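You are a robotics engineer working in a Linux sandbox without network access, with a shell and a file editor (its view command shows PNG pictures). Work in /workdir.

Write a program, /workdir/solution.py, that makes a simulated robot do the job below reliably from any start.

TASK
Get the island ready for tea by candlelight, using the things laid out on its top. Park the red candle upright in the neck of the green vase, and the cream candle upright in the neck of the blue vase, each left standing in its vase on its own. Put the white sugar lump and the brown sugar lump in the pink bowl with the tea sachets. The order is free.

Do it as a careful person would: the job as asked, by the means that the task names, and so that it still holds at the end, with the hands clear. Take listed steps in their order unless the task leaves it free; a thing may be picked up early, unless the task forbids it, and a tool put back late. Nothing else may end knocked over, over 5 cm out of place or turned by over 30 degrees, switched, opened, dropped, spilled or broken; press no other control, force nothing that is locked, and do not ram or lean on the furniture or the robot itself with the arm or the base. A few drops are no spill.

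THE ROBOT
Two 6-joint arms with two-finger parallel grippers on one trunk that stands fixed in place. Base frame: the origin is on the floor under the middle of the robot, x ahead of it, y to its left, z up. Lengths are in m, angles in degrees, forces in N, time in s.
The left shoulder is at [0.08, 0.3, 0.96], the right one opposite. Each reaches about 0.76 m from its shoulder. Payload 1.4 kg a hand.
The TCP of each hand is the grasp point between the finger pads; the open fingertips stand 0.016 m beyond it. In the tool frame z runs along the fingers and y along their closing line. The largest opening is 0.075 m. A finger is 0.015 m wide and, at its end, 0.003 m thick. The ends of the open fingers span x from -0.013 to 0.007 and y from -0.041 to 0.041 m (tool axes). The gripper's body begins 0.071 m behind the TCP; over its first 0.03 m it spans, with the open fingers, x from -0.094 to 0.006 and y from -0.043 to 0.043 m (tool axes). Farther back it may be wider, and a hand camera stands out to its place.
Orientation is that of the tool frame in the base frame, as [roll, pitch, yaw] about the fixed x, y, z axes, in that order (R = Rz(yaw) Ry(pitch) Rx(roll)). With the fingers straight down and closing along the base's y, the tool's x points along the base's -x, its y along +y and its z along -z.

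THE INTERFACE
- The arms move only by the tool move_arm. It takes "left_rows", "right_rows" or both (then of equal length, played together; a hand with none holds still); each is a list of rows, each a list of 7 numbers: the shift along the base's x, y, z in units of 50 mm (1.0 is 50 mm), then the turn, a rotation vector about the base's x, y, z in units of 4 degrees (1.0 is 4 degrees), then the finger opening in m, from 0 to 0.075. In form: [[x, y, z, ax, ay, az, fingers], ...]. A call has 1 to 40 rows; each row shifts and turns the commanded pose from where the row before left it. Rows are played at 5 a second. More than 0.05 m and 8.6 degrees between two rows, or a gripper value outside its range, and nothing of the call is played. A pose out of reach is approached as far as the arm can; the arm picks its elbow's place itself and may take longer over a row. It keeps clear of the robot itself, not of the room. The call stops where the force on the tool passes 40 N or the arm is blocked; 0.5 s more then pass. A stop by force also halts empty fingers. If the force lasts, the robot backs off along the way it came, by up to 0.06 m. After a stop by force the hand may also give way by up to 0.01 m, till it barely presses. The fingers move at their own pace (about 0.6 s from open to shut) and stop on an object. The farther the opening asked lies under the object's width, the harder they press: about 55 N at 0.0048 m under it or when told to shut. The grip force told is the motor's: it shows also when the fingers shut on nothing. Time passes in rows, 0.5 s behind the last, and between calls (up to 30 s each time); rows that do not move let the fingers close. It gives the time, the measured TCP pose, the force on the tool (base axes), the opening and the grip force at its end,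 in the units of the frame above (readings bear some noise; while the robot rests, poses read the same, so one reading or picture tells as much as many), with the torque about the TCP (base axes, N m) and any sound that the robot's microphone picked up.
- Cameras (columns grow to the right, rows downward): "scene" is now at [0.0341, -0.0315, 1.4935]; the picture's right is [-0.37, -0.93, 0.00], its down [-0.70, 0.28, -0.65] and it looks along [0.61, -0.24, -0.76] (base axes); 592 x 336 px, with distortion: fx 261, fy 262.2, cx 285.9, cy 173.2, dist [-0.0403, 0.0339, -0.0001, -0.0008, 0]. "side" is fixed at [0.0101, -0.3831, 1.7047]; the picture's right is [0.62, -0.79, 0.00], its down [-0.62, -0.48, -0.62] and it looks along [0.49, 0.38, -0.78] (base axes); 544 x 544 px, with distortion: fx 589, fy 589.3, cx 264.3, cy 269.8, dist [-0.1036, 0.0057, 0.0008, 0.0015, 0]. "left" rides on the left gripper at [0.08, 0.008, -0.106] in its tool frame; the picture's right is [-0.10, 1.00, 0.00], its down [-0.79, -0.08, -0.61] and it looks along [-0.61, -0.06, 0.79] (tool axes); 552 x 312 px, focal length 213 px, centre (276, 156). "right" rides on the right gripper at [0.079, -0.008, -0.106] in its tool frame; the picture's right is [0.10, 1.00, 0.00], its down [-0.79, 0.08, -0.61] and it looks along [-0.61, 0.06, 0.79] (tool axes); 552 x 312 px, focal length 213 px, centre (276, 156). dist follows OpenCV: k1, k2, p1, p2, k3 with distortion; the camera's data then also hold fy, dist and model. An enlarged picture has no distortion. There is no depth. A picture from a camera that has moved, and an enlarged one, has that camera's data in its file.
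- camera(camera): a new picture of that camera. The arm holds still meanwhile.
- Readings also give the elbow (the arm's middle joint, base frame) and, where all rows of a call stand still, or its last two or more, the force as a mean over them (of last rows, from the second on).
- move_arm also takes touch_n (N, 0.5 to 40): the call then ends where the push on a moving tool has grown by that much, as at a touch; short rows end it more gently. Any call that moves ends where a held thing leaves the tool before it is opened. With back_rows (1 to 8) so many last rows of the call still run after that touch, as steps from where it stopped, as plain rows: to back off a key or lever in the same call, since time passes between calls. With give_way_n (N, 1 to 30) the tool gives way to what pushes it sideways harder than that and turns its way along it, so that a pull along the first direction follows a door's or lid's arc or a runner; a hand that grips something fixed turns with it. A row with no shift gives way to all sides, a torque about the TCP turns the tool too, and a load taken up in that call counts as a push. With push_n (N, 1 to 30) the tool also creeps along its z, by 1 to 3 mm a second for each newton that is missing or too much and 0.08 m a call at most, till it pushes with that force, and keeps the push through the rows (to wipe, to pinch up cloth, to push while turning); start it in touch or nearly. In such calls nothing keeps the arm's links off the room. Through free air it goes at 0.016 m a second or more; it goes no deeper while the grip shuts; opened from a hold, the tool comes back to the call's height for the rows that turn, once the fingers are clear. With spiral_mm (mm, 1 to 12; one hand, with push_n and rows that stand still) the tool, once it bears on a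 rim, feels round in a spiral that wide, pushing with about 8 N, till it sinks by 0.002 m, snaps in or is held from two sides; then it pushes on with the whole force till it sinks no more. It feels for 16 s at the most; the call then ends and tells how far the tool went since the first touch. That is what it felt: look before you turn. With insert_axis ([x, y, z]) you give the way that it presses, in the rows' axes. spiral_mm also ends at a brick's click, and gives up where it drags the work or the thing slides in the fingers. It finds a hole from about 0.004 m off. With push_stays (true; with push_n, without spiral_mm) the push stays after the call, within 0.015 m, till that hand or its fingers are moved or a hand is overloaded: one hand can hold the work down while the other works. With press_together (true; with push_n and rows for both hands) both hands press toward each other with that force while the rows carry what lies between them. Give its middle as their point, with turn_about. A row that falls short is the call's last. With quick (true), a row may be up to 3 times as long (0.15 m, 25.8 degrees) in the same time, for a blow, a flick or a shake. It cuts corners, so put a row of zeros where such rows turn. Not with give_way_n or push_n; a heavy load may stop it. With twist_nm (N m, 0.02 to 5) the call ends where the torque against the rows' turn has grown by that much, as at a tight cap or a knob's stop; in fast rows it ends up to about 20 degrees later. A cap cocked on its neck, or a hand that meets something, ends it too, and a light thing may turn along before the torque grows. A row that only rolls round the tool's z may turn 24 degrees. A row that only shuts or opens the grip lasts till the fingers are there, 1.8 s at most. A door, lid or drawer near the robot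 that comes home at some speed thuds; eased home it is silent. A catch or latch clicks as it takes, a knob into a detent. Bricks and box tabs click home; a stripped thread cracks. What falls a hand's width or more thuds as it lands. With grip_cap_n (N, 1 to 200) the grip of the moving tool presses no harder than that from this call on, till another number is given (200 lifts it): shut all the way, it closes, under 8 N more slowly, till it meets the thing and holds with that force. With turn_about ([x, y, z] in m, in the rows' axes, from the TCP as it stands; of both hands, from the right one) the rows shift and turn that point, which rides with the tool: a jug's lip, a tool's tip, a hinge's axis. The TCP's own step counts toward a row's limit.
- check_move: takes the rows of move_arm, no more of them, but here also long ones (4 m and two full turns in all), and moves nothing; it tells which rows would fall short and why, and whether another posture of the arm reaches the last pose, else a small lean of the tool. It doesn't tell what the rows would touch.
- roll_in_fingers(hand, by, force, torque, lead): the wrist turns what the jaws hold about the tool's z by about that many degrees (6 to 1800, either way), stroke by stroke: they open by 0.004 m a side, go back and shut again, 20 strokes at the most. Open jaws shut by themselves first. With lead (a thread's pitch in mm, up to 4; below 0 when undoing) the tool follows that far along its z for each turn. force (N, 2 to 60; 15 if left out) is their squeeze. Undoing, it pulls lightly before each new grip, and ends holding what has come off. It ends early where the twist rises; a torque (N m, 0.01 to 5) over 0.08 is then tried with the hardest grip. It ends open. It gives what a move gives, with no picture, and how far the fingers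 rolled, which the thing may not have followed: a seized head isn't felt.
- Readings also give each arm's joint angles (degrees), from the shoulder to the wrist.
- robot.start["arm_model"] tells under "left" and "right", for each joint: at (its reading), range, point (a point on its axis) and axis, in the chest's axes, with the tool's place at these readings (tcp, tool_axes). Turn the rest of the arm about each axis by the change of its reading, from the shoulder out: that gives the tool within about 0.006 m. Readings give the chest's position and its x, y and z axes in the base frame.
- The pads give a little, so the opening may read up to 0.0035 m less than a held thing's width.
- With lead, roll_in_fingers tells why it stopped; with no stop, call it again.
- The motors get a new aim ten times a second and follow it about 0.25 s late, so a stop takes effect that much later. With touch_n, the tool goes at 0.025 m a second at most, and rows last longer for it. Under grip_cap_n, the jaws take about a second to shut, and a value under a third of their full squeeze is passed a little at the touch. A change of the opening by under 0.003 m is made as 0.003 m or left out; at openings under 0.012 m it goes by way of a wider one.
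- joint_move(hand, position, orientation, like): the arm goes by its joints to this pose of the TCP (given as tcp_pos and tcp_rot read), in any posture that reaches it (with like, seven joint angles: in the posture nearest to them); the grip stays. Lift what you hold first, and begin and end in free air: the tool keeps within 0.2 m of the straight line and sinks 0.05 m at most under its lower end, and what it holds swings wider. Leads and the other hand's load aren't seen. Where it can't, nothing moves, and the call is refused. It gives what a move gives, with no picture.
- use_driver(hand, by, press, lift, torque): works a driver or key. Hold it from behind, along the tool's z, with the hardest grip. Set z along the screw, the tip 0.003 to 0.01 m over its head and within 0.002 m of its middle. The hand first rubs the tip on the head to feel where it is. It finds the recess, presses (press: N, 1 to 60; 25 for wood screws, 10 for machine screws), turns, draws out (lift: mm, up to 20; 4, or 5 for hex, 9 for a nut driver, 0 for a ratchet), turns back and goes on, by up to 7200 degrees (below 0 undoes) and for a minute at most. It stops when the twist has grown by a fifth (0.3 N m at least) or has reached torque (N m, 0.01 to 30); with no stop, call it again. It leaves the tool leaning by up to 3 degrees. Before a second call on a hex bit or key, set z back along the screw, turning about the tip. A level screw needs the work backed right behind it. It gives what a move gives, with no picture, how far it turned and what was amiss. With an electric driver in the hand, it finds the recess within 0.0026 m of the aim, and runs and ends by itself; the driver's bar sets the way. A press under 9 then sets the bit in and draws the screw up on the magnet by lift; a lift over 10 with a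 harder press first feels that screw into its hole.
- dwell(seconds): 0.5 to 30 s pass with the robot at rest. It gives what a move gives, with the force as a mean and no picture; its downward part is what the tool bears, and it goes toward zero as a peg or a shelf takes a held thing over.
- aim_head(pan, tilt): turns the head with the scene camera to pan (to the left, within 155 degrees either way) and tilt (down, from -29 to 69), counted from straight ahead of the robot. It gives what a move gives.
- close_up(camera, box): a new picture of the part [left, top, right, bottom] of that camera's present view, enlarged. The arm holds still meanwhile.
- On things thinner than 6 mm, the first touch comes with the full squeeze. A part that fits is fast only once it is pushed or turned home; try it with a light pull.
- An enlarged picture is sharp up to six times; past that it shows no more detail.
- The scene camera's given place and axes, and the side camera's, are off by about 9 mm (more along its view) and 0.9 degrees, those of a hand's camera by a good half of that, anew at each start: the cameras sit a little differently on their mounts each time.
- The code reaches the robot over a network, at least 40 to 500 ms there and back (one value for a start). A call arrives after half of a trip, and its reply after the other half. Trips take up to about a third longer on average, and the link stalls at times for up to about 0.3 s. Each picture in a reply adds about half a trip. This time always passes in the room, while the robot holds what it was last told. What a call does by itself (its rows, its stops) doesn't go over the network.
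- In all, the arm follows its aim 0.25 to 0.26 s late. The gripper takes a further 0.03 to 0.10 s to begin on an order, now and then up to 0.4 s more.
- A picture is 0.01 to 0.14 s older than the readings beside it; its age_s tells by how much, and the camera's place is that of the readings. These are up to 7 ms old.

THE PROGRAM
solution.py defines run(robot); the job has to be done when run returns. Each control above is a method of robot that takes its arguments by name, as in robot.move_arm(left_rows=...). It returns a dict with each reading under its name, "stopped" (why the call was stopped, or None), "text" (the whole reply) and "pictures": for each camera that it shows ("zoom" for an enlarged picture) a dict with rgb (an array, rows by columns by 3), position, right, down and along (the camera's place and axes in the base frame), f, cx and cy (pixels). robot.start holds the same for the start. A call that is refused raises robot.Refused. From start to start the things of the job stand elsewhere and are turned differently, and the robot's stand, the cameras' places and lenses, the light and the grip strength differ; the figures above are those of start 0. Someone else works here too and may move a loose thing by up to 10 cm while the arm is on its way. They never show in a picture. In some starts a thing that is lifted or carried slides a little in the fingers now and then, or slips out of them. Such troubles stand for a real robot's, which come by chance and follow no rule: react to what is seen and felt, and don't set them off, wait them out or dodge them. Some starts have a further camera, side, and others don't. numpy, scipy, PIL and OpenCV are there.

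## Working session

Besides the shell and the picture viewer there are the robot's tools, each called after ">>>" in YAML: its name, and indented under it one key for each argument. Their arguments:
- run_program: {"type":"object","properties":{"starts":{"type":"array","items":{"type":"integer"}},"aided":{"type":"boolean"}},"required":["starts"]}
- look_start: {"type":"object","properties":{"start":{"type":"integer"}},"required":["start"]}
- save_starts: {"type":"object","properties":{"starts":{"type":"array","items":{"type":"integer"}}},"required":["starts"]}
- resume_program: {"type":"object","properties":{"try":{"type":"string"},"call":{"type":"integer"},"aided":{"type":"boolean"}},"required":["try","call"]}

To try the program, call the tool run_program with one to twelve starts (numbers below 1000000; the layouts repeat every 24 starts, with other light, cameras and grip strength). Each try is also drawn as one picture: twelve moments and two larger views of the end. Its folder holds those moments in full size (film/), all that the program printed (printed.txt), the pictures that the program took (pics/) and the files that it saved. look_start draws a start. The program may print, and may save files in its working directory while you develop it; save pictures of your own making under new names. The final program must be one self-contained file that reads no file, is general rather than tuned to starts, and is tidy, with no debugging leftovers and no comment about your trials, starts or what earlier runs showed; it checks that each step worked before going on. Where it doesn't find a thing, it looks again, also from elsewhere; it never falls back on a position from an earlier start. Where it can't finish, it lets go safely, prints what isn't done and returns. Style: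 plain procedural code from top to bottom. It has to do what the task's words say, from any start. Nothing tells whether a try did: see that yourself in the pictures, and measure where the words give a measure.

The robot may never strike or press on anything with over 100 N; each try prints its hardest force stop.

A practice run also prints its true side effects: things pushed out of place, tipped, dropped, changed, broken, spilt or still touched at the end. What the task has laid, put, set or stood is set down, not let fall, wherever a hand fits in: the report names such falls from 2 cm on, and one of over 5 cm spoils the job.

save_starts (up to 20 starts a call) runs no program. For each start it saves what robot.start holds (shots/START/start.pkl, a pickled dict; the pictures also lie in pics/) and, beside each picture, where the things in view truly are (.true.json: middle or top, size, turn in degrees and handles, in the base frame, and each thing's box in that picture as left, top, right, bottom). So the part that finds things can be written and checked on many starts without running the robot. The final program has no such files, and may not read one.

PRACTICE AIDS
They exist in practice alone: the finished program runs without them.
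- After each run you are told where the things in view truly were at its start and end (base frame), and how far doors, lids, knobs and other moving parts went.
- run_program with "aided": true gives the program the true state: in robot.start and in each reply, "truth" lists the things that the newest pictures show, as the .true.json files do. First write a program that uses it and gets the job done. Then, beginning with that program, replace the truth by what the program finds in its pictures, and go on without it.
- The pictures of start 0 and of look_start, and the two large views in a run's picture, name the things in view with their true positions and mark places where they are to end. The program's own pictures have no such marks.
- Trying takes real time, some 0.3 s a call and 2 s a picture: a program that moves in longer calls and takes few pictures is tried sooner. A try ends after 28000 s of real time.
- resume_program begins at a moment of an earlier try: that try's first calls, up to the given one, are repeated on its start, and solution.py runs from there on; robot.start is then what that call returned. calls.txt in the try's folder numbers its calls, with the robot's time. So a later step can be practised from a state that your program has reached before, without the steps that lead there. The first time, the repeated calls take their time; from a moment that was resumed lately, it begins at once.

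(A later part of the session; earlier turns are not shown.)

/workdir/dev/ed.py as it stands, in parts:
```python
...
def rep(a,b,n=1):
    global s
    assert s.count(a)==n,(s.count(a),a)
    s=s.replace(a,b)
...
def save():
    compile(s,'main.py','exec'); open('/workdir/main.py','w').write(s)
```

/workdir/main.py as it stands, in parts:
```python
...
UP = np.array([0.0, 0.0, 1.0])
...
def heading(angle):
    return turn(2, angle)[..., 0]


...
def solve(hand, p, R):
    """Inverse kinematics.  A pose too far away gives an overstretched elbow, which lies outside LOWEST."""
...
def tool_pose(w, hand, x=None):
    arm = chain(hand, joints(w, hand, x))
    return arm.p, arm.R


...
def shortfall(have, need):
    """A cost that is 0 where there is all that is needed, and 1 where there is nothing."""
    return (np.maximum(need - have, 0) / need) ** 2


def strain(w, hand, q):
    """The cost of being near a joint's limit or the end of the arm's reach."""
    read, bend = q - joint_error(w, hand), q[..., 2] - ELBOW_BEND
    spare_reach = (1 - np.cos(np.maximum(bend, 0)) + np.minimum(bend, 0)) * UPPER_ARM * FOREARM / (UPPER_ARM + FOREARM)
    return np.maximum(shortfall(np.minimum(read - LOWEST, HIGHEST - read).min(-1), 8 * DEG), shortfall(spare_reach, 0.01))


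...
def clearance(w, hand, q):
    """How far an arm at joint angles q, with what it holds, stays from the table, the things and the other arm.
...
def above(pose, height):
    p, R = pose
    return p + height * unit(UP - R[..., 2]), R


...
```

```bash
cd /workdir && sed -n 1160,1500p main.py
```

```text
def leaving(pose):
    p, R = pose
    return p - 0.055 * R[..., 2] + 0.02 * UP, R


def bearing_to(w, hand, name):
    toward = place_of(w, name) - shoulder(hand)
    return np.arctan2(toward[1], toward[0])


def plan_vase(w, hand, name, grip):
    """The best way into the vase for a candle in some grip, and its cost."""
    vase, bearing = GOALS[name], bearing_to(w, hand, GOALS[name])

    def cost(way):
        tools = [compose(candle_pose(w, vase, way, height), grip) for height in (HOVER, 0.13, 0.07, 0)]
        costs = [pose_cost(w, hand, tool, 0.02, [name]) for tool in tools]
        costs += [pose_cost(w, hand, tool, OPEN, [name]) for tool in (tools[-1], leaving(tools[-1]))]
        return np.max(costs, 0) + 0.05 * (way[:, 0] - bearing) ** 2 + 4 * way[:, 1] ** 2 + 25 * (way[:, 2] - VASE_FLOOR)

    return minimise(w, cost, [bearing - 1, 0, VASE_FLOOR], [bearing + 1, 13 * DEG, VASE_FLOOR + 0.012], 45, 4)


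def bowl_pose(w, way, held_at, back=0.0):
    """The tool's pose that has a lump over a spot in the bowl, or some way back from there."""
    bearing, pitch, roll = np.moveaxis(way[..., 3:], -1, 0)
    R = turn(2, bearing) @ turn(1, np.pi / 2 + pitch) @ turn(2, roll)
    return place_of(w, "pink bowl") + way[..., :3] - R @ held_at + back * unit(UP - 0.4 * heading(bearing)), R


def plan_bowl(w, hand, name, held_at):
    """The best way to set a lump down in the bowl, and what the arm's poses cost.
    The two lumps are to lie side by side on the sachets, as far as the arm reaches."""
    bearing, low = bearing_to(w, hand, "pink bowl"), SACHET_TOP + 0.012
    lumps = [other for other in w.placed if kind(other) == "lump"]
    sachets = cv2.morphologyEx((likeness(w.bowl_before, "red") > 0.5).astype(np.uint8), cv2.MORPH_CLOSE, np.ones((11, 11)))
    inside = 0.001 * cv2.distanceTransform(sachets, cv2.DIST_L2, 5)

    def arm_cost(way):
        return np.max([pose_cost(w, hand, bowl_pose(w, way, held_at, back), RELEASE, lumps) for back in (0, 0.025, 0.05)], 0)

    def cost(way):
        cells = np.round((way[:, :2] - BOWL_GRID[0, 0, :2]) / 0.001).astype(int)
        total = (arm_cost(way) + 0.6 * shortfall(inside[tuple(cells.T)], 0.024) + 3 * np.hypot(way[:, 0], way[:, 1])
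                 + 0.2 * ((way[:, 2] - low) / 0.016) ** 2 + 0.2 * way[:, 5] ** 2)
        if not lumps:
            return total + 0.15 * (1 - way[:, :2] @ heading(bearing + np.pi / 2)[:2] / 0.014) ** 2
        apart = (place_of(w, "pink bowl") + way[:, :3] - place_of(w, lumps[0]))[:, :2]
        return total + shortfall(np.linalg.norm(apart, axis=1) - 0.016, 0.014)

    way = minimise(w, cost, [-0.048, -0.048, low, bearing - 0.8, 0, -1.2],
                   [0.048, 0.048, low + 0.016, bearing + 0.8, 1.4, 1.2], 300, 14)[0]
    return way, arm_cost(way[None])[0]


def final_grips(w, name):
    """For each hand that can bring a thing to its goal, the grips for that and what they cost."""
    found = {}
    for hand in HANDS:
        if kind(name) == "lump":
            grips = any_grips(name)
            way, goal_cost = plan_bowl(w, hand, name, PADS)
            good = np.full(len(grips.cost), goal_cost < 1.2 * AFFORDABLE)
            grips.cost += 0.5 * goal_cost + 0.2 * off_square(grips.tilt * DEG + way[4]) ** 2
        else:
            tilts = np.arange(-10, 26, 5)
            level = grips_of(name, [0], tilts, [0], [NEAR_WICK])
            grips = grips_of(name, [0], tilts, [-8, 0, 8], [NEAR_WICK])
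            goal_costs = [plan_vase(w, hand, name, one_of(level, k))[1] for k in range(len(tilts))]
            good = np.interp(grips.tilt, tilts, goal_costs) < AFFORDABLE
            grips.cost += np.interp(grips.tilt, tilts, goal_costs)
        if good.any():
            found[hand] = SimpleNamespace(pose=one_of(grips, good), cost=grips.cost[good])
    return found


def lying(name, spot):
    """The pose of a thing on the table at a spot: x, y and yaw."""
    return np.concatenate([spot[..., :2], 0 * spot[..., :1] + TABLE + RESTING[kind(name)]], -1), turn(2, spot[..., 2])


def plan_spot(w, hand, name, grip, finals):
    """The best spot to lay a thing down for one of the final grips, and its cost."""
    def cost_by(spot, measure):
        p, R = lying(name, spot)
        centres, radii = load_balls(name, p, R)
        free = np.minimum(room_at(w, centres) - 0.02, things_gap(w, centres, [name])) - radii
        onward = np.full(len(spot), 10.0)
        for other, grips in finals.items():
            best = np.argsort(grips.cost)[:4]
            tools = compose((p[:, None], R[:, None]), one_of(grips, best))
            onward = np.minimum(onward, (measure(other, tools) + grips.cost[best]).min(1))
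        return 1.5 * shortfall(free.min(1), 0.045) + measure(hand, compose((p, R), grip)) + onward

    low, high = [0.25, -0.7, -1.5 * np.pi], [0.75, 0.7, 1.5 * np.pi]
    spots = w.random.uniform(low, high, (20000, 3))
    spots = spots[room_at(w, spots) > 0.03]
    rough = cost_by(spots, lambda which, tool: strain(w, which, solve(which, *tool)))
    return minimise(w, lambda spot: cost_by(spot, lambda which, tool: reach_cost(w, which, name, tool)),
                    low, high, 75, 6, [spots[np.argsort(rough)[:300]]])


def plan_pick(w, name):
    """The ways to take a thing, for its goal or else for a better spot: their cost, hand and grip."""
    finals, pose, plans = final_grips(w, name), thing_pose(w, name), []
    for hand, grips in finals.items():
        reach = reach_cost(w, hand, name, compose(pose, grips.pose))
        k = np.argmin(reach + grips.cost)
        if reach[k] < 1.3 * AFFORDABLE:
            plans.append((reach[k] + grips.cost[k], hand, one_of(grips, k)))
    if finals and not any(plan[0] < AFFORDABLE for plan in plans):
        grips = any_grips(name)
        for hand in HANDS:
            reach = reach_cost(w, hand, name, compose(pose, grips.pose))
            for k in {np.argmin(reach + grips.cost + 100 * half) for half in (grips.side < 180, grips.side >= 180)}:
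                if reach[k] < 1.3 * AFFORDABLE:
                    onward = plan_spot(w, hand, name, one_of(grips, k), finals)[1]
                    plans.append((reach[k] + grips.cost[k] + onward + 0.4, hand, one_of(grips, k)))
    return plans


# ---------------------------------------------------------------- handling

def settle(w, hand, target, tolerance, lever=0.03):
    """Bring the tool to the pose that target() gives, making up for the give and the friction of the joints."""
    w.trail.append((hand, *tool_pose(w, hand)))
    for _ in range(5):
        (p, R), (now_p, now_R) = target(), tool_pose(w, hand)
        if np.linalg.norm(p - now_p) + lever * Rotation.from_matrix(R @ now_R.T).magnitude() < tolerance:
            return
        glide(w, hand, p, R)


def back_out(w):
    """Take a hand back along the way by which it has closed in on something."""
    while w.trail:
        glide(w, *w.trail.pop())


def held_grip(w, name):
    return reverse(own_pose(w, name))


def check_load(w, hand, name, watchers, changes):
    """See how a candle lies in the fingers, beginning from each of some changes: a swing and a slide."""
    views = [take_picture(w, camera, points_of(w, name), 25) for camera in (hand, *watchers)]
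    (p, R), x, cov, fits = own_pose(w, name), w.x, w.cov, []
    for swing, slide in [(0, 0)] + changes:
        w.x, w.cov = x.copy(), cov.copy()
        believe(w, name, PADS + turn(1, swing) @ (p + slide * R[:, 0] - PADS), turn(1, swing) @ R, [0.0005] * 6, hand)
        loosen_load(w, name)
        for view in views:
            observe(w, view, [name])
        fit = sum(agreement(w, view, name, *visible_outline(w, view, name, w.x)[1:3]) for view in views)
        fits.append((fit - 0.5 * abs(swing) - 0.15 * bool(slide), w.x, w.cov, w.turned[name]))
    w.x, w.cov, w.turned[name] = max(fits, key=lambda fit: fit[0])[1:]


def let_go(w, hand, name, width, retreat):
    w.trail = [(hand, *retreat)]
    believe(w, name, *thing_pose(w, name), [0.006] * 3 + [4 * DEG] * 3)
    w.sought.clear()
    set_fingers(w, hand, width)
    back_out(w)


def pick(w, hand, name, grip):
    def target(height):
        return lambda: above(compose(thing_pose(w, name), grip), height)

    w.picks[name] += 1
    set_fingers(w, hand, SPREAD[kind(name)])
    travel(w, hand, solve(hand, *target(0.06)()))
    review(w)
    look(w, hand)
    for height in (0.025, 0.01, 0):
        if name not in look(w, hand, np.vstack([points_of(w, name), points_of(w, hand + " fingers")])).seen:
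            lose(w, name)
            raise Setback(f"the {name} is not where it was")
        if reach_cost(w, hand, name, target(0)()) > 1.7 * AFFORDABLE:
            raise Setback(f"the {name} needs another grip")
        settle(w, hand, target(height), 0.004 if height > 0.02 else 0.002)
    set_fingers(w, hand, 0.0)
    if abs(w.width[hand] - THICKNESS[kind(name)]) > 0.006:
        set_fingers(w, hand, SPREAD[kind(name)])
        lose(w, name)
        raise Setback(f"the fingers missed the {name}")
    p = compose(reverse(tool_pose(w, hand)), thing_pose(w, name))[0] * [1, 0, 1]
    squared = grip[1].T @ turn(2, off_square(np.arctan2(grip[1][1, 1], grip[1][0, 1])))
    believe(w, name, p, squared, [0.002, 0.0005, 0.002, DEG, 2 * DEG, DEG], hand)
    w.trail, w.deliveries = [(hand, *above(tool_pose(w, hand), 0.06))], 0
    back_out(w)
    if kind(name) == "candle":
        check_load(w, hand, name, ["scene"], SLIDES)


def set_down(w, hand, name):
    """Lay a held thing on the table, where it can be taken anew for its goal."""
    spot = plan_spot(w, hand, name, held_grip(w, name), final_grips(w, name) if GOALS[name] in w.turned else {})[0]

    def target(height):
        p, R = compose(lying(name, spot), held_grip(w, name))
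        tips = p[2] + min(R[2] @ [x, 0, 0.016] for x in (-0.005, 0.006))
        return p + max(height, TABLE + 0.001 - tips) * UP, R

    travel(w, hand, solve(hand, *target(0.045)))
    review(w)
    if kind(name) == "candle":
        check_load(w, hand, name, ["scene"], SWINGS)
    look(w, hand)
    settle(w, hand, lambda: target(0.01), 0.003, 0.1)
    look(w, "scene", points_of(w, name))
    settle(w, hand, lambda: target(-0.001), 0.002)
    let_go(w, hand, name, SPREAD[kind(name)], above(tool_pose(w, hand), 0.06))
    believe_on_table(w, name, place_of(w, name), spot[2], 0.006, 4 * DEG)
    if name not in look(w, hand, points_of(w, name)).seen:
        lose(w, name)


def put_in_bowl(w, hand, name, way):
    def target(back):
        return lambda: bowl_pose(w, way, own_pose(w, name)[0], back)

    travel(w, hand, solve(hand, *target(0.05)()), 0.03)
    review(w)
    for back, tolerance in ((0.018, 0.004), (0, 0.0025)):
        if "pink bowl" not in look(w, hand).seen | look(w, "scene", points_of(w, "pink bowl")).seen:
            lose(w, "pink bowl")
            raise Setback("the pink bowl is not where it was")
        settle(w, hand, target(back), tolerance)
    let_go(w, hand, name, RELEASE, target(0.05)())
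    lose(w, name)


def stand_in_vase(w, hand, name, way):
    """Lower a candle into its vase, step by step under the eyes of the head and of the other hand."""
    vase, watcher = GOALS[name], OTHER[hand]

    def target(height):
        return lambda: compose(candle_pose(w, vase, way, height), held_grip(w, name))

    def watch():
        points = np.vstack([points_of(w, name), points_of(w, vase)])
        seen = look(w, watcher, points).seen | look(w, "scene", points).seen
        if vase not in seen:
            lose(w, vase)
            raise Setback(f"the {vase} is not where it was")
        if name not in seen and points_of(w, name)[:, 2].min() > TABLE + VASE_RIM:
            raise Setback(f"the {name} cannot be seen over its vase")

    def from_the_side(q, eye):
        across = unit((eye - mouth) * [1, 1, 0]) @ unit((w.head.at - mouth) * [1, 1, 0])
        lowered = arm_gap(w, hand, chain(watcher, q).p, solve(hand, *target(0)()))
        return 0.5 * across ** 2 + 0.5 * unit(eye - mouth)[:, 2] ** 2 + 4 * shortfall(lowered, 0.12)

    travel(w, hand, solve(hand, *target(HOVER)()))
    review(w)
    mouth = place_of(w, vase) + (VASE_RIM + 0.02) * UP
    travel(w, watcher, viewpoint(w, watcher, mouth, 0.3, from_the_side, (0, -0.25, 1)), 0.06)
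    look(w, watcher)
    check_load(w, hand, name, [watcher, "scene"], SWINGS)
    way, cost = plan_vase(w, hand, name, held_grip(w, name))
    if cost > 1.4 * AFFORDABLE:
        raise Setback(f"the {name} has slid in the fingers")
    for height in (VASE_RIM + 0.012, 0.135, 0.09, 0.03, 0):
        watch()
        settle(w, hand, target(height), 0.004, 0.17)
    let_go(w, hand, name, OPEN, leaving(tool_pose(w, hand)))
    lose(w, name)


def deliver(w, hand, name):
    """Bring a held thing to its goal, or else lay it down."""
    w.deliveries += 1
    if GOALS[name] in w.turned and w.deliveries <= MOST_DELIVERIES:
        if kind(name) == "lump":
            way, cost = plan_bowl(w, hand, name, own_pose(w, name)[0])
        else:
            way, cost = plan_vase(w, hand, name, held_grip(w, name))
        if cost < 1.4 * AFFORDABLE:
            return (put_in_bowl if kind(name) == "lump" else stand_in_vase)(w, hand, name, way)
    set_down(w, hand, name)


def fetch(w):
    """Pick up the thing that is easiest to bring nearer to its goal, the lumps for choice; tells whether there was one."""
    review(w)
    plans = []
    for name, goal in GOALS.items():
        if name in w.turned and goal in w.turned and name not in w.placed and w.picks[name] < MOST_PICKS:
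            plans += [(cost + 0.5 * (kind(name) == "candle"), hand, name, grip) for cost, hand, grip in plan_pick(w, name)]
        if any(plan[0] < 0.5 for plan in plans):
            break
    if plans:
        _, hand, name, grip = min(plans, key=lambda plan: plan[0])
        park(w, OTHER[hand])
        pick(w, hand, name, grip)
    return bool(plans)


def advance(w):
    """Take the next step of the job; tells whether there was one."""
    for name in THINGS:
        if name not in w.turned and name not in w.sought:
            find(w, name)
    for hand in HANDS:
        if load_of(w, hand):
            deliver(w, hand, load_of(w, hand))
            return True
    return fetch(w)


def clear_hand(w, hand):
    """Lay down what a hand still holds and take it away."""
    if load_of(w, hand):
        set_down(w, hand, load_of(w, hand))
    park(w, hand)


def persist(w, most, step, *details):
    """Repeat a step while it meets with a setback or tells that there is more to do, but not for ever."""
    for _ in range(most):
        try:
            back_out(w)
            if not step(w, *details):
                return
        except (Setback, w.robot.Refused) as setback:
            print("setback:", setback)


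def run(robot):
    w = new_world(robot)
    persist(w, 4, survey)
    for hand in HANDS:
        persist(w, 3, calibrate, hand)
    persist(w, 60, advance)
    for hand in HANDS:
        persist(w, 5, clear_hand, hand)
    for name, goal in GOALS.items():
        if name not in w.placed:
            print(f"not done: the {name} has not been seen in the {goal}")
```

```bash
cd /workdir && cat dev/ed.py && cat dev/build.sh && cd dev && python - <<'E'
from ed import *
rep('''def pick(w, hand, name, grip):
''','''def lifted(w, hand):
    """A pose over the tool's present one that keeps the hand and its load clear of the things around."""
    p, R = tool_pose(w, hand)
    places = p + 0.055 * UP + np.vstack([np.zeros(3), 0.02 * heading(np.arange(8) * np.pi / 4)])
    q = solve(hand, places, R)
    return places[np.argmin(shortfall(clearance(w, hand, q), 0.03) + strain(w, hand, q))], R


def pick(w, hand, name, grip):
''')
rep('''[(hand, *above(tool_pose(w, hand), 0.06))], 0''','''[(hand, *lifted(w, hand))], 0''')
save()
E
cd /workdir && timeout 500 python dev/sim.py 105 106 2>&1 | tail -20; timeout 200 python dev/sim.py 109 110 2>&1 | tail -20
```

```text
"""tiny edit helper: from ed import *; rep/cut; save()"""
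s=open('/workdir/main.py').read()
def rep(a,b,n=1):
    global s
    assert s.count(a)==n,(s.count(a),a)
    s=s.replace(a,b)
def cut(a,b,new):
    global s
    assert s.count(a)==1,(s.count(a),a)
    i=s.index(a); j=s.index(b,i) if b else len(s)
    s=s[:i]+new+s[j:]
def save():
    compile(s,'main.py','exec'); open('/workdir/main.py','w').write(s)
#!/bin/sh
cd /workdir && cat main.py dev/debug.py "$@" > solution.py && python3 -c "import ast;ast.parse(open('solution.py').read())" && wc -l main.py
GOOD 6 105 cream candle [0.51 0.  ] clr10 st0.0 t284 cpu32 | wL-r0.01/0.16 OK(-8,4,76) | bL-r0.02/0.24 OK(5,-21,76) | rC-r0.00/0.55 >(0.41,-0.22) | rC-r0.04/0.10 OK | cC-l0.01/0.76 >(0.50,-0.11) | cC-r0.07/0.15 OK
GOOD 13 109 cream candle [0.57 0.36] clr-1 st0.0 t270 cpu22 | wL-l0.00/0.12 OK(-16,7,81) | bL-l0.00/0.12 OK(-41,-9,78) | rC-l0.00/0.58 >(0.48,0.18) | rC-l0.06/0.13 OK | cC-l0.00/0.79 [clr 0 at 0/25 ends 0 37] >(0.51,0.27) | cC-l0.08/0.14 OK
```

```bash
cd /workdir && sh dev/build.sh
```

```text
1508 main.py
```

>>> run_program:
  starts: [37,26,44,39,47,28,30,31]
  aided: true

```text
start 37: the program ran to its end; ended at 605 s after 311 calls; force stops 0; side effects: brown sugar lump was let fall 3 cm into its place; picture: runs/012_start37/film.png
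truly, at the start (base frame, m): dinner candle middle [0.545, 0.21, 0.92], turned -180.0 degrees; dinner candle middle [0.545, 0.29, 0.92], turned -180.0 degrees; sugar lump middle [0.423, 0.395, 0.917], turned -159.0 degrees; tea bowl middle [0.818, 0.245, 0.955], turned 180.0 degrees; brown sugar lump middle [0.439, -0.006, 0.917], turned -126.0 degrees; rear left hob knob middle [0.497, -0.455, 0.928], turned to 0.0 degrees (shut 0.0, open 150.0); front left hob knob middle [0.497, -0.525, 0.928], turned to 0.0 degrees (shut 0.0, open 150.0); vase middle [0.6, 0.39, 0.99], turned -180.0 degrees; front left burner cap middle [0.64, -0.365, 0.941], turned -180.0 degrees; rear right hob knob middle [0.497, -0.595, 0.928], turned to 0.0 degrees (shut 0.0, open 150.0); vase middle [0.6, 0.1, 0.99], turned -180.0 degrees; top island drawer middle [0.619, -0.52, 0.761], slid to 0.0 (shut 0.0, open 0.445); front right hob knob middle [0.497, -0.665, 0.928], turned to 0.0 degrees (shut 0.0, open 150.0); near island cupboard door middle [0.425, 0.175, 0.508], turned to 0.0 degrees (shut 0.0, open 100.0); left pan support middle [0.74, -0.365, 0.942], turned -90.0 degrees
truly, at the end (base frame, m): dinner candle middle [0.597, 0.1, 1.019], turned -172.0 degrees; dinner candle middle [0.604, 0.389, 1.019], turned -79.0 degrees; sugar lump middle [0.766, 0.245, 0.953], turned 51.0 degrees; tea bowl middle [0.818, 0.244, 0.955], turned 178.0 degrees; brown sugar lump middle [0.784, 0.207, 0.952], turned -77.0 degrees; rear right hob knob middle [0.497, -0.595, 0.928], turned to 0.0 degrees (shut 0.0, open 150.0); front left hob knob middle [0.497, -0.525, 0.928], turned to 0.0 degrees (shut 0.0, open 150.0); front right hob knob middle [0.497, -0.665, 0.928], turned to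 0.0 degrees (shut 0.0, open 150.0); rear left hob knob middle [0.497, -0.455, 0.928], turned to 0.0 degrees (shut 0.0, open 150.0)
truly, parts that move: rear left hob knob turns from 0 (shut) to 150 (open) degrees: 0 at the start, 0 to 0 on the way, 0 at the end; front left hob knob turns from 0 (shut) to 150 (open) degrees: 0 at the start, 0 to 0 on the way, 0 at the end; rear right hob knob turns from 0 (shut) to 150 (open) degrees: 0 at the start, 0 to 0 on the way, 0 at the end; top island drawer slides from 0 (shut) to 445 (open) mm: 0 at the start, 0 to 0 on the way, 0 at the end; front right hob knob turns from 0 (shut) to 150 (open) degrees: 0 at the start, 0 to 0 on the way, 0 at the end; near island cupboard door turns from 0 (shut) to 100 (open) degrees: 0 at the start, 0 to 0 on the way, 0 at the end
setback: the cream candle has slipped out of the fingers
calls 311 pics 138 t 604.2 cpu 53

start 26: the program ran to its end; ended at 680 s after 312 calls; force stops 0; side effects: none; picture: runs/012_start26/film.png
truly, at the start (base frame, m): dinner candle middle [0.545, 0.21, 0.92], turned -180.0 degrees; dinner candle middle [0.545, 0.29, 0.92], turned -180.0 degrees; vase top [0.6, 0.39, 0.914], turned -180.0 degrees; sugar lump middle [0.447, 0.34, 0.917], turned 157.0 degrees; tea bowl middle [0.818, 0.245, 0.955], turned 180.0 degrees; brown sugar lump middle [0.445, 0.104, 0.917], turned 78.0 degrees; vase middle [0.6, 0.39, 0.99], turned -180.0 degrees; front left burner cap middle [0.64, -0.365, 0.941], turned -180.0 degrees; vase middle [0.6, 0.1, 0.99], turned -180.0 degrees; top island drawer middle [0.619, -0.52, 0.761], slid to 0.0 (shut 0.0, open 0.445); near island cupboard door middle [0.425, 0.175, 0.508], turned to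 0.0 degrees (shut 0.0, open 100.0); left pan support middle [0.74, -0.365, 0.942], turned -90.0 degrees
truly, at the end (base frame, m): dinner candle middle [0.6, 0.101, 1.019], turned -178.0 degrees; dinner candle middle [0.602, 0.391, 1.019], turned -108.0 degrees; vase top [0.6, 0.39, 0.914], turned 180.0 degrees; sugar lump middle [0.776, 0.27, 0.955], turned -53.0 degrees; tea bowl middle [0.818, 0.245, 0.955], turned 180.0 degrees; brown sugar lump middle [0.791, 0.253, 0.973], turned 84.0 degrees; rear right hob knob middle [0.497, -0.595, 0.928], turned to 0.0 degrees (shut 0.0, open 150.0); front right hob knob middle [0.497, -0.665, 0.928], turned to 0.0 degrees (shut 0.0, open 150.0); rear left hob knob middle [0.497, -0.455, 0.928], turned to 0.0 degrees (shut 0.0, open 150.0)
truly, parts that move: top island drawer slides from 0 (shut) to 445 (open) mm: 0 at the start, 0 to 0 on the way, 0 at the end; near island cupboard door turns from 0 (shut) to 100 (open) degrees: 0 at the start, 0 to 0 on the way, 0 at the end; front left hob knob turns from 0 (shut) to 150 (open) degrees: 0 at the start, 0 to 0 on the way, 0 at the end; rear right hob knob turns from 0 (shut) to 150 (open) degrees: 0 at the start, 0 to 0 on the way, 0 at the end; rear left hob knob turns from 0 (shut) to 150 (open) degrees: 0 at the start, 0 to 0 on the way, 0 at the end; front right hob knob turns from 0 (shut) to 150 (open) degrees: 0 at the start, 0 to 0 on the way, 0 at the end
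not done: the cream candle has not been seen in the blue vase
calls 312 pics 146 t 679.9 cpu 50

start 44: the program ran to its end; ended at 741 s after 321 calls; force stops 0; side effects: brown sugar lump was let fall 4 cm into its place; picture: runs/012_start44/film.png
truly, at the start (base frame, m): dinner candle middle [0.495, -0.09, 0.92], turned -180.0 degrees; dinner candle middle [0.495, -0.01, 0.92], turned -180.0 degrees; vase top [0.55, 0.09, 0.914], turned -180.0 degrees; sugar lump middle [0.402, 0.154, 0.917], turned -25.0 degrees; tea bowl middle [0.768, -0.055, 0.955], turned 180.0 degrees; brown sugar lump middle [0.529, -0.29, 0.917], turned 59.0 degrees; vase middle [0.55, 0.09, 0.99], turned -180.0 degrees; vase middle [0.55, -0.2, 0.99], turned -180.0 degrees; front left burner cap middle [0.59, -0.665, 0.941], turned -180.0 degrees
truly, at the end (base frame, m): dinner candle middle [0.55, -0.199, 1.019], turned -98.0 degrees; dinner candle middle [0.555, 0.089, 1.019], turned -59.0 degrees; vase top [0.55, 0.09, 0.914], turned 180.0 degrees; sugar lump middle [0.741, -0.058, 0.971], turned -63.0 degrees; tea bowl middle [0.768, -0.055, 0.955], turned 180.0 degrees; brown sugar lump middle [0.725, -0.028, 0.953], turned -50.0 degrees; rear left hob knob middle [0.447, -0.755, 0.928], turned to 0.0 degrees (shut 0.0, open 150.0)
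truly, parts that move: rear left hob knob turns from 0 (shut) to 150 (open) degrees: 0 at the start, 0 to 0 on the way, 0 at the end; near island cupboard door turns from 0 (shut) to 100 (open) degrees: 0 at the start, 0 to 0 on the way, 0 at the end
setback: the red candle moved
calls 321 pics 139 t 739.4 cpu 63

start 39: the program ran to its end; ended at 691 s after 328 calls; force stops 0; side effects: none; picture: runs/012_start39/film.png
truly, at the start (base frame, m): dinner candle middle [0.495, -0.09, 0.92], turned -180.0 degrees; dinner candle middle [0.495, -0.01, 0.92], turned -180.0 degrees; sugar lump middle [0.449, 0.077, 0.917], turned -31.0 degrees; tea bowl middle [0.768, -0.055, 0.955], turned 180.0 degrees; brown sugar lump middle [0.407, -0.282, 0.917], turned 76.0 degrees; vase middle [0.55, 0.09, 0.99], turned -180.0 degrees; vase middle [0.55, -0.2, 0.99], turned -180.0 degrees; front left burner cap middle [0.59, -0.665, 0.941], turned -180.0 degrees
truly, at the end (base frame, m): dinner candle middle [0.549, -0.2, 1.019], turned -117.0 degrees; dinner candle middle [0.553, 0.088, 1.019], turned -59.0 degrees; sugar lump middle [0.741, -0.055, 0.971], turned -63.0 degrees; tea bowl middle [0.768, -0.055, 0.955], turned -180.0 degrees; brown sugar lump middle [0.734, -0.089, 0.95], turned 147.0 degrees; rear left hob knob middle [0.447, -0.755, 0.928], turned to 0.0 degrees (shut 0.0, open 150.0)
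truly, parts that move: rear left hob knob turns from 0 (shut) to 150 (open) degrees: 0 at the start, 0 to 0 on the way, 0 at the end; near island cupboard door turns from 0 (shut) to 100 (open) degrees: 0 at the start, 0 to 0 on the way, 0 at the end
setback: the white lump is not where it was
setback: the white lump is not where it was
setback: the white lump is not where it was
calls 328 pics 153 t 689.4 cpu 66

start 47: the program ran to its end; ended at 682 s after 379 calls; force stops 0; side effects: none; picture: runs/012_start47/film.png
truly, at the start (base frame, m): dinner candle middle [0.495, -0.09, 0.92], turned -180.0 degrees; dinner candle middle [0.495, -0.01, 0.92], turned -180.0 degrees; vase top [0.55, 0.09, 0.914], turned -180.0 degrees; sugar lump middle [0.422, 0.118, 0.917], turned 0.0 degrees; tea bowl middle [0.768, -0.055, 0.955], turned 180.0 degrees; brown sugar lump middle [0.479, -0.186, 0.917], turned -59.0 degrees; vase middle [0.55, 0.09, 0.99], turned -180.0 degrees; vase middle [0.55, -0.2, 0.99], turned -180.0 degrees; rear left hob knob middle [0.447, -0.755, 0.928], turned to 0.0 degrees (shut 0.0, open 150.0); front left burner cap middle [0.59, -0.665, 0.941], turned -180.0 degrees
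truly, at the end (base frame, m): dinner candle middle [0.551, -0.199, 1.019], turned -84.0 degrees; dinner candle middle [0.553, 0.09, 1.019], turned -109.0 degrees; vase top [0.55, 0.09, 0.914], turned 180.0 degrees; sugar lump middle [0.742, -0.053, 0.971], turned -63.0 degrees; tea bowl middle [0.768, -0.055, 0.955], turned 180.0 degrees; brown sugar lump middle [0.752, -0.09, 0.968], turned -69.0 degrees; rear left hob knob middle [0.447, -0.755, 0.928], turned to 0.0 degrees (shut 0.0, open 150.0)
truly, parts that move: rear left hob knob turns from 0 (shut) to 150 (open) degrees: 0 at the start, 0 to 0 on the way, 0 at the end; near island cupboard door turns from 0 (shut) to 100 (open) degrees: 0 at the start, 0 to 0 on the way, 0 at the end
setback: the white lump is not where it was
setback: the white lump is not where it was
setback: the white lump is not where it was
setback: the white lump is not where it was
setback: the red candle moved
calls 379 pics 171 t 682.0 cpu 70

start 28: the program ran to its end; ended at 615 s after 330 calls; force stops 0; side effects: none; picture: runs/012_start28/film.png
truly, at the start (base frame, m): dinner candle middle [0.495, -0.14, 0.92], turned -180.0 degrees; vase top [0.55, -0.25, 0.914], turned -180.0 degrees; dinner candle middle [0.495, -0.06, 0.92], turned -180.0 degrees; vase top [0.55, 0.04, 0.914], turned -180.0 degrees; sugar lump middle [0.471, 0.001, 0.917], turned -11.0 degrees; tea bowl middle [0.768, -0.105, 0.955], turned 180.0 degrees; brown sugar lump middle [0.414, -0.317, 0.917], turned -119.0 degrees; vase middle [0.55, -0.25, 0.99], turned -180.0 degrees; vase middle [0.55, 0.04, 0.99], turned -180.0 degrees; near island cupboard door middle [0.375, -0.175, 0.508], turned to 0.0 degrees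 (shut 0.0, open 100.0)
truly, at the end (base frame, m): dinner candle middle [0.549, -0.25, 1.019], turned -114.0 degrees; vase top [0.55, -0.25, 0.914], turned 180.0 degrees; dinner candle middle [0.556, 0.043, 1.019], turned -104.0 degrees; vase top [0.55, 0.04, 0.914], turned 180.0 degrees; sugar lump middle [0.728, -0.133, 0.952], turned 35.0 degrees; tea bowl middle [0.768, -0.105, 0.955], turned 180.0 degrees; brown sugar lump middle [0.746, -0.133, 0.969], turned -91.0 degrees
truly, parts that move: near island cupboard door turns from 0 (shut) to 100 (open) degrees: 0 at the start, 0 to 0 on the way, 0 at the end; rear left hob knob turns from 0 (shut) to 150 (open) degrees: 0 at the start, 0 to 0 on the way, 0 at the end
setback: the red candle has slipped out of the fingers
calls 330 pics 144 t 614.5 cpu 63

start 30: the program ran to its end; ended at 659 s after 304 calls; force stops 0; side effects: none; picture: runs/012_start30/film.png
truly, at the start (base frame, m): dinner candle middle [0.495, -0.14, 0.92], turned -180.0 degrees; dinner candle middle [0.495, -0.06, 0.92], turned -180.0 degrees; vase top [0.55, 0.04, 0.914], turned -180.0 degrees; sugar lump middle [0.41, 0.083, 0.917], turned -172.0 degrees; tea bowl middle [0.768, -0.105, 0.955], turned 180.0 degrees; brown sugar lump middle [0.52, -0.328, 0.917], turned -44.0 degrees; vase middle [0.55, -0.25, 0.99], turned -180.0 degrees; vase middle [0.55, 0.04, 0.99], turned -180.0 degrees; near island cupboard door middle [0.375, -0.175, 0.508], turned to 0.0 degrees (shut 0.0, open 100.0)
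truly, at the end (base frame, m): dinner candle middle [0.549, -0.25, 1.019], turned -150.0 degrees; dinner candle middle [0.559, 0.042, 1.019], turned -148.0 degrees; vase top [0.55, 0.04, 0.914], turned 180.0 degrees; sugar lump middle [0.75, -0.107, 0.971], turned -158.0 degrees; tea bowl middle [0.768, -0.105, 0.955], turned 180.0 degrees; brown sugar lump middle [0.723, -0.081, 0.957], turned -124.0 degrees
truly, parts that move: near island cupboard door turns from 0 (shut) to 100 (open) degrees: 0 at the start, 0 to 0 on the way, 0 at the end; rear left hob knob turns from 0 (shut) to 150 (open) degrees: 0 at the start, 0 to 0 on the way, 0 at the end
setback: the cream candle moved
calls 304 pics 138 t 657.8 cpu 61

start 31: the program ran to its end; ended at 610 s after 297 calls; force stops 1, the hardest at 40 N; side effects: none; picture: runs/012_start31/film.png
truly, at the start (base frame, m): dinner candle middle [0.495, -0.14, 0.92], turned -180.0 degrees; dinner candle middle [0.495, -0.06, 0.92], turned -180.0 degrees; vase top [0.55, 0.04, 0.914], turned -180.0 degrees; sugar lump middle [0.471, 0.128, 0.917], turned 130.0 degrees; tea bowl middle [0.768, -0.105, 0.955], turned 180.0 degrees; brown sugar lump middle [0.446, -0.308, 0.917], turned -78.0 degrees; vase middle [0.55, -0.25, 0.99], turned -180.0 degrees; vase middle [0.55, 0.04, 0.99], turned -180.0 degrees; near island cupboard door middle [0.375, -0.175, 0.508], turned to 0.0 degrees (shut 0.0, open 100.0)
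truly, at the end (base frame, m): dinner candle middle [0.554, -0.25, 1.019], turned -55.0 degrees; dinner candle middle [0.55, 0.037, 1.019], turned -98.0 degrees; vase top [0.55, 0.04, 0.914], turned -180.0 degrees; sugar lump middle [0.75, -0.103, 0.972], turned 116.0 degrees; tea bowl middle [0.768, -0.105, 0.955], turned -180.0 degrees; brown sugar lump middle [0.747, -0.142, 0.967], turned 50.0 degrees
truly, parts that move: near island cupboard door turns from 0 (shut) to 100 (open) degrees: 0 at the start, 0 to 0 on the way, 0 at the end; rear left hob knob turns from 0 (shut) to 150 (open) degrees: 0 at the start, 0 to 0 on the way, 0 at the end
setback: the right arm was stopped in row 1 (right hand): the force on the tool passed its limit at 40 N (the readings are from after the stop); the commanded pose is now the measured one
calls 297 pics 128 t 608.9 cpu 58
```

```bash
cd /workdir && cat dev/lg.sh; cat dev/debug.py | head -120; ls runs/012_start31 | head -30; sh dev/lg.sh 012_start31 "stopped" 25 12 200
```

```text
#!/bin/sh
# lg.sh run pattern before after [width]
grep -v '   move\|   glide' /workdir/runs/$1/log.txt | sed 's/ e\[[^]]*\]//g; s/ yaw-*[0-9]*//g; s/ cpu[0-9]*\]/]/' | grep -m1 -B$3 -A$4 "$2" | cut -c1-${5:-200}


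# ================================================================ DEV HOOK (not part of the final program)
import pickle as _pickle, time as _time, traceback as _tb
np.set_printoptions(precision=1, suppress=True, linewidth=200)
_D = SimpleNamespace(log=None, n=0, truth=[], calls=0, t=0, w=None, last=None, pics=[])
def _log(*a):
    if _D.log is None: _D.log = open('log.txt', 'w')
    print(f'[c{_D.calls} t{_D.t:.0f} cpu{_time.process_time():.0f}]', *a, file=_D.log, flush=True)
class _Robot:
    def __init__(s, r): s._r = r; s.start = r.start; s.Refused = r.Refused
    def __getattr__(s, k):
        f = getattr(s._r, k)
        def g(**kw):
            rep = f(**kw); _D.calls += 1; _D.t = rep.get('t', _D.t); _D.last = rep
            if rep.get('truth'): _D.truth = rep['truth']
            if k == 'move_arm':
                h = 'left' if 'left_rows' in kw else 'right'
                _log('   move', h, len(kw[h + '_rows']), 'q', rep[h + '_joint angles'], 'F', rep[h + '_contact_force'], 'w', rep[h + '_gripper_width'], rep[h + '_finger_force'], (rep['stopped'] or '')[:90], [l for l in rep['text'].splitlines() if 'sound' in l or 'heard' in l or 'reach' in l] or '', {a: rep[a] for a in rep if 'sound' in a or 'heard' in a} or '')
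            return rep
        return g
def _truth_of(w, name):
    key = {'vase': 'vase', 'bowl': 'tea bowl', 'candle': 'dinner candle', 'lump': 'brown sugar lump' if name[0] == 'b' else 'sugar lump'}[kind(name)]
    tr = _D.truth['things'] if isinstance(_D.truth, dict) else _D.truth
    c = [t for t in tr if t['name'] == key and 'centre' in t]
    if not c: return None
    p = place_of(w, name)
    return min(c, key=lambda t: np.linalg.norm(np.array(t['centre'][:2]) - p[:2]))
def _err(w, name):
    if kind(name) == 'fingers' or name not in w.turned: return ''
    t = _truth_of(w, name)
    p, R = thing_pose(w, name)
    if t is None: return f'at {p*1000}'
    e = (p - t['centre']) * 1000
    if kind(name) in ('vase', 'bowl'): return f'e{e[:2]}'
    yaw = np.degrees(np.arctan2(R[1, 0], R[0, 0])); m = 90 if kind(name) == 'lump' else 360
    return f"e{e} yaw{(yaw - t.get('yaw', 0) + m / 2) % m - m / 2:.0f}" + (f" tilt est{np.degrees(np.arcsin(R[2,0])):.1f} true{t.get('tilt')}" if kind(name) == 'candle' and (t.get('tilt') or w.holder[name]) else '')
_take_picture, _view_of = take_picture, view_of
def view_of(camera, picture):
    v = _view_of(camera, picture); v.rgb = picture['rgb']; v.picture = picture; return v
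def take_picture(w, camera, points=None, margin=8):
    v = _take_picture(w, camera, points, margin); _D.n += 1; v.n = _D.n
    cv2.imwrite(f'v{v.n:03d}_{camera}.jpg', v.rgb[..., ::-1])
    if _SAVE:
        st = {k: x for k, x in vars(w).items() if k not in ('robot', 'room', 'head')}
        _pickle.dump((st, v.camera, v.picture, w.wood.get(camera), _D.truth), open(f'v{v.n:03d}.pkl', 'wb'))
    return v
def _draw(w, view, good, bad):
    im = view.rgb[..., ::-1].copy()
    for names, col in ((good, (0, 255, 0)), (bad, (255, 0, 255))):
        for name in names:
            if name in w.turned or kind(name) == 'fingers':
                for u in visible_outline(w, view, name, w.x)[1]: im[int(round(u[1])), int(round(u[0]))] = col
    cv2.imwrite(f'v{view.n:03d}_{view.camera}.jpg', im, [cv2.IMWRITE_JPEG_QUALITY, 95])
_match, _observe, _find_in, _map_table, _route, _new_world = match, observe, find_in, map_table, route, new_world
def match(w, view, names):
    r = _match(w, view, names); _D.q = r[2]; _D.qs.update({k: v for k, v in r[2].items()}); _D.view = view
    if len(names) == 1: _D.tried.append((view.n, round(float(r[2].get(names[0], -1)), 2)))
    return r
_D.qs = {}; _D.tried = []
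def observe(w, view, names, *a, **k):
    _D.qs = {}
    seen, missed = _observe(w, view, names, *a, **k)
    if _D.quiet: return seen, missed
    _log(f'v{view.n} {view.camera} f{view.f:.0f}', '; '.join(f"{n} {_D.qs[n]:.2f} {_err(w, n)}" for n in seen), ('MISSED ' + '; '.join(f'{n} {_D.qs.get(n,-1):.2f}' for n in missed)) if missed else '')
    _draw(w, view, seen, missed)
    return seen, missed
def find_in(w, view, name, *a, **k):
    _D.tried = []
    ok = _find_in(w, view, name, *a, **k)
    _log(f'find {name} in v{view.n}', ok, _D.tried, _err(w, name))
    if ok: _draw(w, _D.view, [name], [])
    return ok
def map_table(w):
    _map_table(w); cv2.imwrite('room.png', np.clip(w.room * 1500 + 60 * (w.room > 0), 0, 255).astype(np.uint8)[::-1, ::-1]); np.save('room.npy', w.room)
def route(w, hand, goal, margin):
    t = _time.process_time(); q = _route(w, hand, goal, margin); c = clearance(w, hand, q)
    _log(f'route {hand} to', np.degrees(goal), 'clear', c[::len(c) // 8] * 1000, f'min {c.min()*1000:.0f} cpu {_time.process_time() - t:.1f}')
    return q
def new_world(robot):
    _D.w = _new_world(robot); return _D.w
def _state(w):
    sd = np.sqrt(np.diag(w.cov))
    for k in SLOT:
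        if kind(k) in ('mount', 'offset'):
            u = np.array([1000] * 3 + [1 / DEG] * 3) if kind(k) == 'mount' else 1 / DEG
            _log(k, w.x[SLOT[k]] * u, '+-', sd[SLOT[k]] * u)
def _wrap(fn):
    f = globals().get(fn)
    if f is None: return
    def g(w, *a, **k):
        _log('>>', fn, *[x for x in a if isinstance(x, str)])
        r = f(w, *a, **k)
        if fn in ('calibrate',): _state(w)
        return r
    globals()[fn] = g
for _fn in ('calibrate', 'survey', 'fetch', 'pick', 'deliver', 'set_down', 'put_in_bowl', 'stand_in_vase', 'find', 'clear_hand'): _wrap(_fn)
_print = print
def print(*a, **k):
    if 'file' not in k: _log('PRINT', *a); return _print(str(a[0])[:70], *a[1:])
    _print(*a, **k)
_SAVE = True
_run = run
def run(robot):
    try:
        _run(_Robot(robot))
    except BaseException:
        _log(_tb.format_exc()); raise
    finally:
        if _D.w is not None: _state(_D.w)
        _print('calls', _D.calls, 'pics', _D.n, 't', _D.t, 'cpu', round(_time.process_time()))
_settle, _glide, _plan_pick, _plan_bowl, _plan_vase, _plan_spot = settle, glide, plan_pick, plan_bowl, plan_vase, plan_spot
def glide(w, hand, p, R, **k):
    q0 = joints(w, hand); _glide(w, hand, p, R, **k); a = tool_pose(w, hand)
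    _log('   glide asked', np.degrees(solve(hand, p, R) - q0), 'miss', (a[0] - p) * 1000, 'dq', np.degrees(joints(w, hand) - solve(hand, p, R)), 'lead', np.degrees(w.aim[hand] - w.read[hand]))
def plan_pick(w, name):
    t = _time.process_time(); _D.quiet = True; rs = _plan_pick(w, name); _D.quiet = False
    r = min(rs, key=lambda r: r[0], default=None)
    _log('plan_pick', name, r and f"{r[0]:.2f} {r[1]} {r[2][0] * 1000} q{np.degrees(solve(r[1], *compose(thing_pose(w, name), r[2]))).round()}", f'cpu {_time.process_time() - t:.1f}')
    return rs
calls.txt
film
film.png
log.txt
pics
printed.txt
room.npy
room.png
solution.py
v001.pkl
v001_scene.jpg
v002.pkl
v002_scene.jpg
v003.pkl
v003_scene.jpg
v004.pkl
v004_scene.jpg
v005.pkl
v005_scene.jpg
v006.pkl
v006_scene.jpg
v007.pkl
v007_scene.jpg
v008.pkl
v008_scene.jpg
v009.pkl
v009_scene.jpg
v010.pkl
v010_scene.jpg
v011.pkl
[c123 t254] >> fetch
[c124 t254] v53 scene f611 blue vase 0.86 at [553.3  44.3 909.8]; green vase 0.92 at [ 555.4 -247.2  910.1]; pink bowl 0.94; red candle 1.00; cream candle 0.99 
[c124 t254]   plan_spot left [ 452.  -260.3] -239 0.17
[c124 t254]   plan_spot right [ 403.  -362.9] 93 0.14
[c124 t254] plan_pick red candle 0.55 right [ 3.6 -0.   9. ] q[21. 41. 60. 65.  5. 20.] cpu 1.1
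[c124 t254]   plan_spot left [491.6 -42.4] 157 0.44
[c124 t254]   plan_spot right [ 406.4 -378.8] 95 0.15
[c124 t254] plan_pick cream candle 0.58 right [ 5.1 -0.   9. ] q[31. 40. 62. 56. 13. 28.] cpu 1.2
[c124 t254] >> pick right red candle
[c125 t260] route right to [20.9 42.4 43.6 79.9  5.2 19.9] clear [ 54.6  67.   99.4 130.5 140.4  67.6  50.   42.8  34.9] min 35 cpu 1.3
[c127 t268] v54 scene f611 blue vase 0.86; green vase 1.00; pink bowl 1.00; red candle 1.00; cream candle 0.99 
[c128 t268] v55 right f213 blue vase 0.77; green vase 0.83; pink bowl 1.00; red candle 1.00; cream candle 0.98 
[c129 t268] v56 right f311 green vase 0.90; red candle 1.00; cream candle 0.99 
[c132 t274] v57 right f305 red candle 0.99; cream candle 0.98 
[c136 t280] v58 right f292 red candle 0.99; cream candle 0.96 
[c143 t290] check_load v60 red candle [-0.6 -0.  11.2] -> [-0.3 -0.2  9.7] turn [0.1 0.2 0.3] tilt est-0.1 true0
[c143 t290] >> deliver right red candle
[c143 t290]   plan_vase right [63.3  0. ] 5 5.40
[c143 t290] >> set_down right red candle
[c143 t290]   plan_spot right [ 404.7 -355. ] -266 0.14
[c143 t290] route right to [-8.3 15.8 86.5 74.3 14.9 77.3] clear [48.3 50.2 57.6 54.5 44.1 48.4 44.4 42.2 44. ] min 42 cpu 1.5
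[c146 t304] v61 scene f611 blue vase 0.87; green vase 0.88; pink bowl 0.95; red candle 1.00 tilt est1.1 true1; cream candle 0.99 
[c148 t304] check_load v63 red candle [ 2.1 -0.2  7.9] -> [ 0.3 -0.4  8.6] turn [-0.  -0.3 -0.1] tilt est1.1 true1
[c149 t304] v64 right f213 red candle 1.00 tilt est1.0 true1 
[c152 t311] v65 scene f1354 red candle 1.00 tilt est0.6 true1 
[c158 t320] PRINT setback: the right arm was stopped in row 1 (right hand): the force on the tool passed its limit at 40 N (the readings are from after the stop); the commanded pose is now the measure
[c159 t323] >> fetch
[c160 t323] v66 scene f610 blue vase 0.88; green vase 0.88; pink bowl 0.98; red candle 1.00; cream candle 1.00 
[c160 t323] plan_pick red candle 0.10 right [67.9  0.   8.4] q[ 11.  16.  98.  66.   4. -83.] cpu 0.6
[c160 t323]   plan_spot left [409.9 -20.2] 85 0.17
[c160 t323]   plan_spot right [410.7 -84.9] -85 0.15
[c160 t323] plan_pick cream candle 0.59 right [ 5.1 -0.   9. ] q[31. 40. 63. 56. 13. 28.] cpu 1.2
[c160 t323] >> pick right red candle
[c161 t327] route right to [ 11.6  15.3  85.1  79.7   3.9 -82.6] clear [37.4 40.5 49.1 63.9 81.6 71.3 55.2 47.6 46.9] min 37 cpu 1.4
[c164 t338] v67 scene f612 blue vase 0.87; green vase 0.83; pink bowl 0.97; red candle 1.00; cream candle 0.99 
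[c165 t338] v68 right f213 green vase 0.57; red candle 1.00; cream candle 0.73 
[c166 t338] v69 right f311 red candle 1.00 
[c168 t343] v70 right f311 red candle 1.00 
```

```bash
cd /workdir && grep -n "c15[0-9] " runs/012_start31/log.txt | cut -c1-330; sed -n 120,200p dev/debug.py
```

```text
245:[c150 t310 cpu30]    move right 13 q [-8.6, 16.1, 0.0, 94.1, 66.4, 105.8, 75.2] F [-0.1, 0.1, 1.1] w 0.0193 57.3   
246:[c150 t310 cpu30]    glide asked [-0.4  0.6  8.  -8.2  1.1 -0. ] miss [ 0.6 -1.3  3.5] dq [-0.3 -0.2 -0.5  0.4 -0.2  0. ] lead [-0.1  0.4  0.5 -0.6  0.6 -0. ]
247:[c151 t311 cpu30]    move right 3 q [-8.5, 16.3, 0.0, 94.8, 66.0, 105.9, 75.2] F [-0.8, -0.1, 1.0] w 0.0193 57.3   
248:[c151 t311 cpu30]    glide asked [ 0.3  0.2  0.5 -0.4  0.2 -0. ] miss [-0.6 -0.5 -1.3] dq [-0.1  0.   0.2 -0.2 -0.   0. ] lead [-0.   0.3  0.2 -0.4  0.7 -0.1]
249:[c152 t311 cpu30] v65 scene f1354 red candle 1.00 e[2.7 3.  3.2] yaw1 tilt est0.6 true1 
250:[c153 t313 cpu30]    move right 5 q [-8.3, 16.6, 0.0, 95.9, 64.8, 106.4, 75.2] F [1.0, -0.7, 2.1] w 0.0193 57.0   
251:[c153 t313 cpu30]    glide asked [ 0.3  0.3  2.1 -2.1  0.7  0.2] miss [ 0.4 -1.   4.1] dq [-0.2  0.  -1.   0.9 -0.1 -0.2] lead [ 0.2  0.3  1.2 -1.4  0.8  0.1]
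252:[c154 t314 cpu30]    move right 4 q [-8.3, 16.0, 0.0, 96.9, 63.7, 106.4, 75.2] F [1.7, -2.7, 5.6] w 0.0193 57.1   
253:[c154 t314 cpu30]    glide asked [ 0.2 -0.   1.  -0.9  0.1  0.2] miss [ 0.1 -0.9  3.1] dq [-0.2 -0.6  0.1 -0.1 -0.2 -0.2] lead [ 0.4  0.9  1.1 -1.2  1.   0.3]
254:[c155 t316 cpu30]    move right 3 q [-8.3, 16.0, 0.0, 96.9, 63.7, 106.4, 75.2] F [-2.6, -1.4, 5.6] w 0.0193 57.3   
255:[c155 t316 cpu30]    glide asked [ 0.2  0.6 -0.1  0.1  0.2  0.2] miss [ 0.2 -0.8  2.9] dq [-0.2 -0.5 -0.  -0.  -0.2 -0.2] lead [ 0.6  1.4  1.2 -1.2  1.2  0.5]
256:[c156 t317 cpu30]    move right 3 q [-8.1, 16.1, 0.0, 96.9, 63.8, 106.7, 75.4] F [-2.9, -2.9, 6.2] w 0.0193 57.2   
257:[c156 t317 cpu30]    glide asked [0.2 0.5 0.  0.  0.2 0.2] miss [ 0.2 -0.6  2.7] dq [-0.  -0.4 -0.   0.   0.2  0. ] lead [ 0.6  1.9  1.2 -1.2  1.   0.4]
258:[c157 t318 cpu30]    move right 3 q [-8.0, 16.1, 0.0, 96.9, 63.7, 106.8, 75.5] F [-1.4, -2.9, 9.0] w 0.0193 57.0   
259:[c157 t318 cpu30]    glide asked [ 0.   0.4  0.  -0.  -0.2 -0. ] miss [ 0.3 -0.4  2.6] dq [ 0.1 -0.4 -0.  -0.   0.3  0.1] lead [ 0.5  2.3  1.2 -1.2  0.7  0.3]
260:[c158 t320 cpu30]    move right 5 q [-7.9, 16.4, 0.0, 96.7, 63.8, 106.8, 75.5] F [-6.1, 0.5, -1.1] w 0.0327 0.0 stopped in row 1 (right hand): the force on the tool passed its limit at 40 N (the reading  
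261:[c158 t320 cpu30] PRINT setback: the right arm was stopped in row 1 (right hand): the force on the tool passed its limit at 40 N (the readings are from after the stop); the commanded pose is now the measured one
262:[c159 t323 cpu30]    move right 12 q [-6.7, 16.0, 0.0, 84.8, 77.4, 106.8, 76.6] F [-0.2, -0.8, -2.0] w 0.0444 0.1   
263:[c159 t323 cpu30]    glide asked [  1.3  -1.1 -12.5  13.7   0.    1.5] miss [-3.  -0.6 -7.1] dq [-0.1  0.7  0.7 -0.   0.  -0.4] lead [ 0.1 -0.6 -0.6  0.1  0.1  0.3]
264:[c159 t323 cpu30] >> fetch
    return rs
_D.quiet = False
def plan_bowl(w, hand, name, *a):
    r = _plan_bowl(w, hand, name, *a); _D.quiet or _log('  plan_bowl', hand, r[0][:3] * 1000, np.degrees(r[0][3:]), f'{r[1]:.2f}'); return r
def plan_vase(w, hand, name, *a):
    r = _plan_vase(w, hand, name, *a)
    if not _D.quiet: _log('  plan_vase', hand, np.degrees(r[0][:2]), f'{r[0][2]*1000:.0f} {r[1]:.2f}')
    return r
def plan_spot(w, hand, name, *a):
    r = _plan_spot(w, hand, name, *a); _log('  plan_spot', hand, r[0][:2] * 1000, f'{np.degrees(r[0][2]):.0f} {r[1]:.2f}'); return r
_find_at_goal = find_at_goal
def find_at_goal(w, name):
    r = _find_at_goal(w, name); _log('AT GOAL', name, r, _err(w, name)); return r
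_final_grips = final_grips
def final_grips(w, name):
    q = _D.quiet; _D.quiet = True; r = _final_grips(w, name); _D.quiet = q; return r
_check_load = check_load
def check_load(w, hand, name, *a):
    p0, R0 = own_pose(w, name); _D.quiet = True; _check_load(w, hand, name, *a); _D.quiet = False; p, R = own_pose(w, name)
    _log(f'check_load v{_D.n}', name, p0 * 1000, '->', p * 1000, 'turn', np.degrees(Rotation.from_matrix(R @ R0.T).as_rotvec()), _err(w, name))
```

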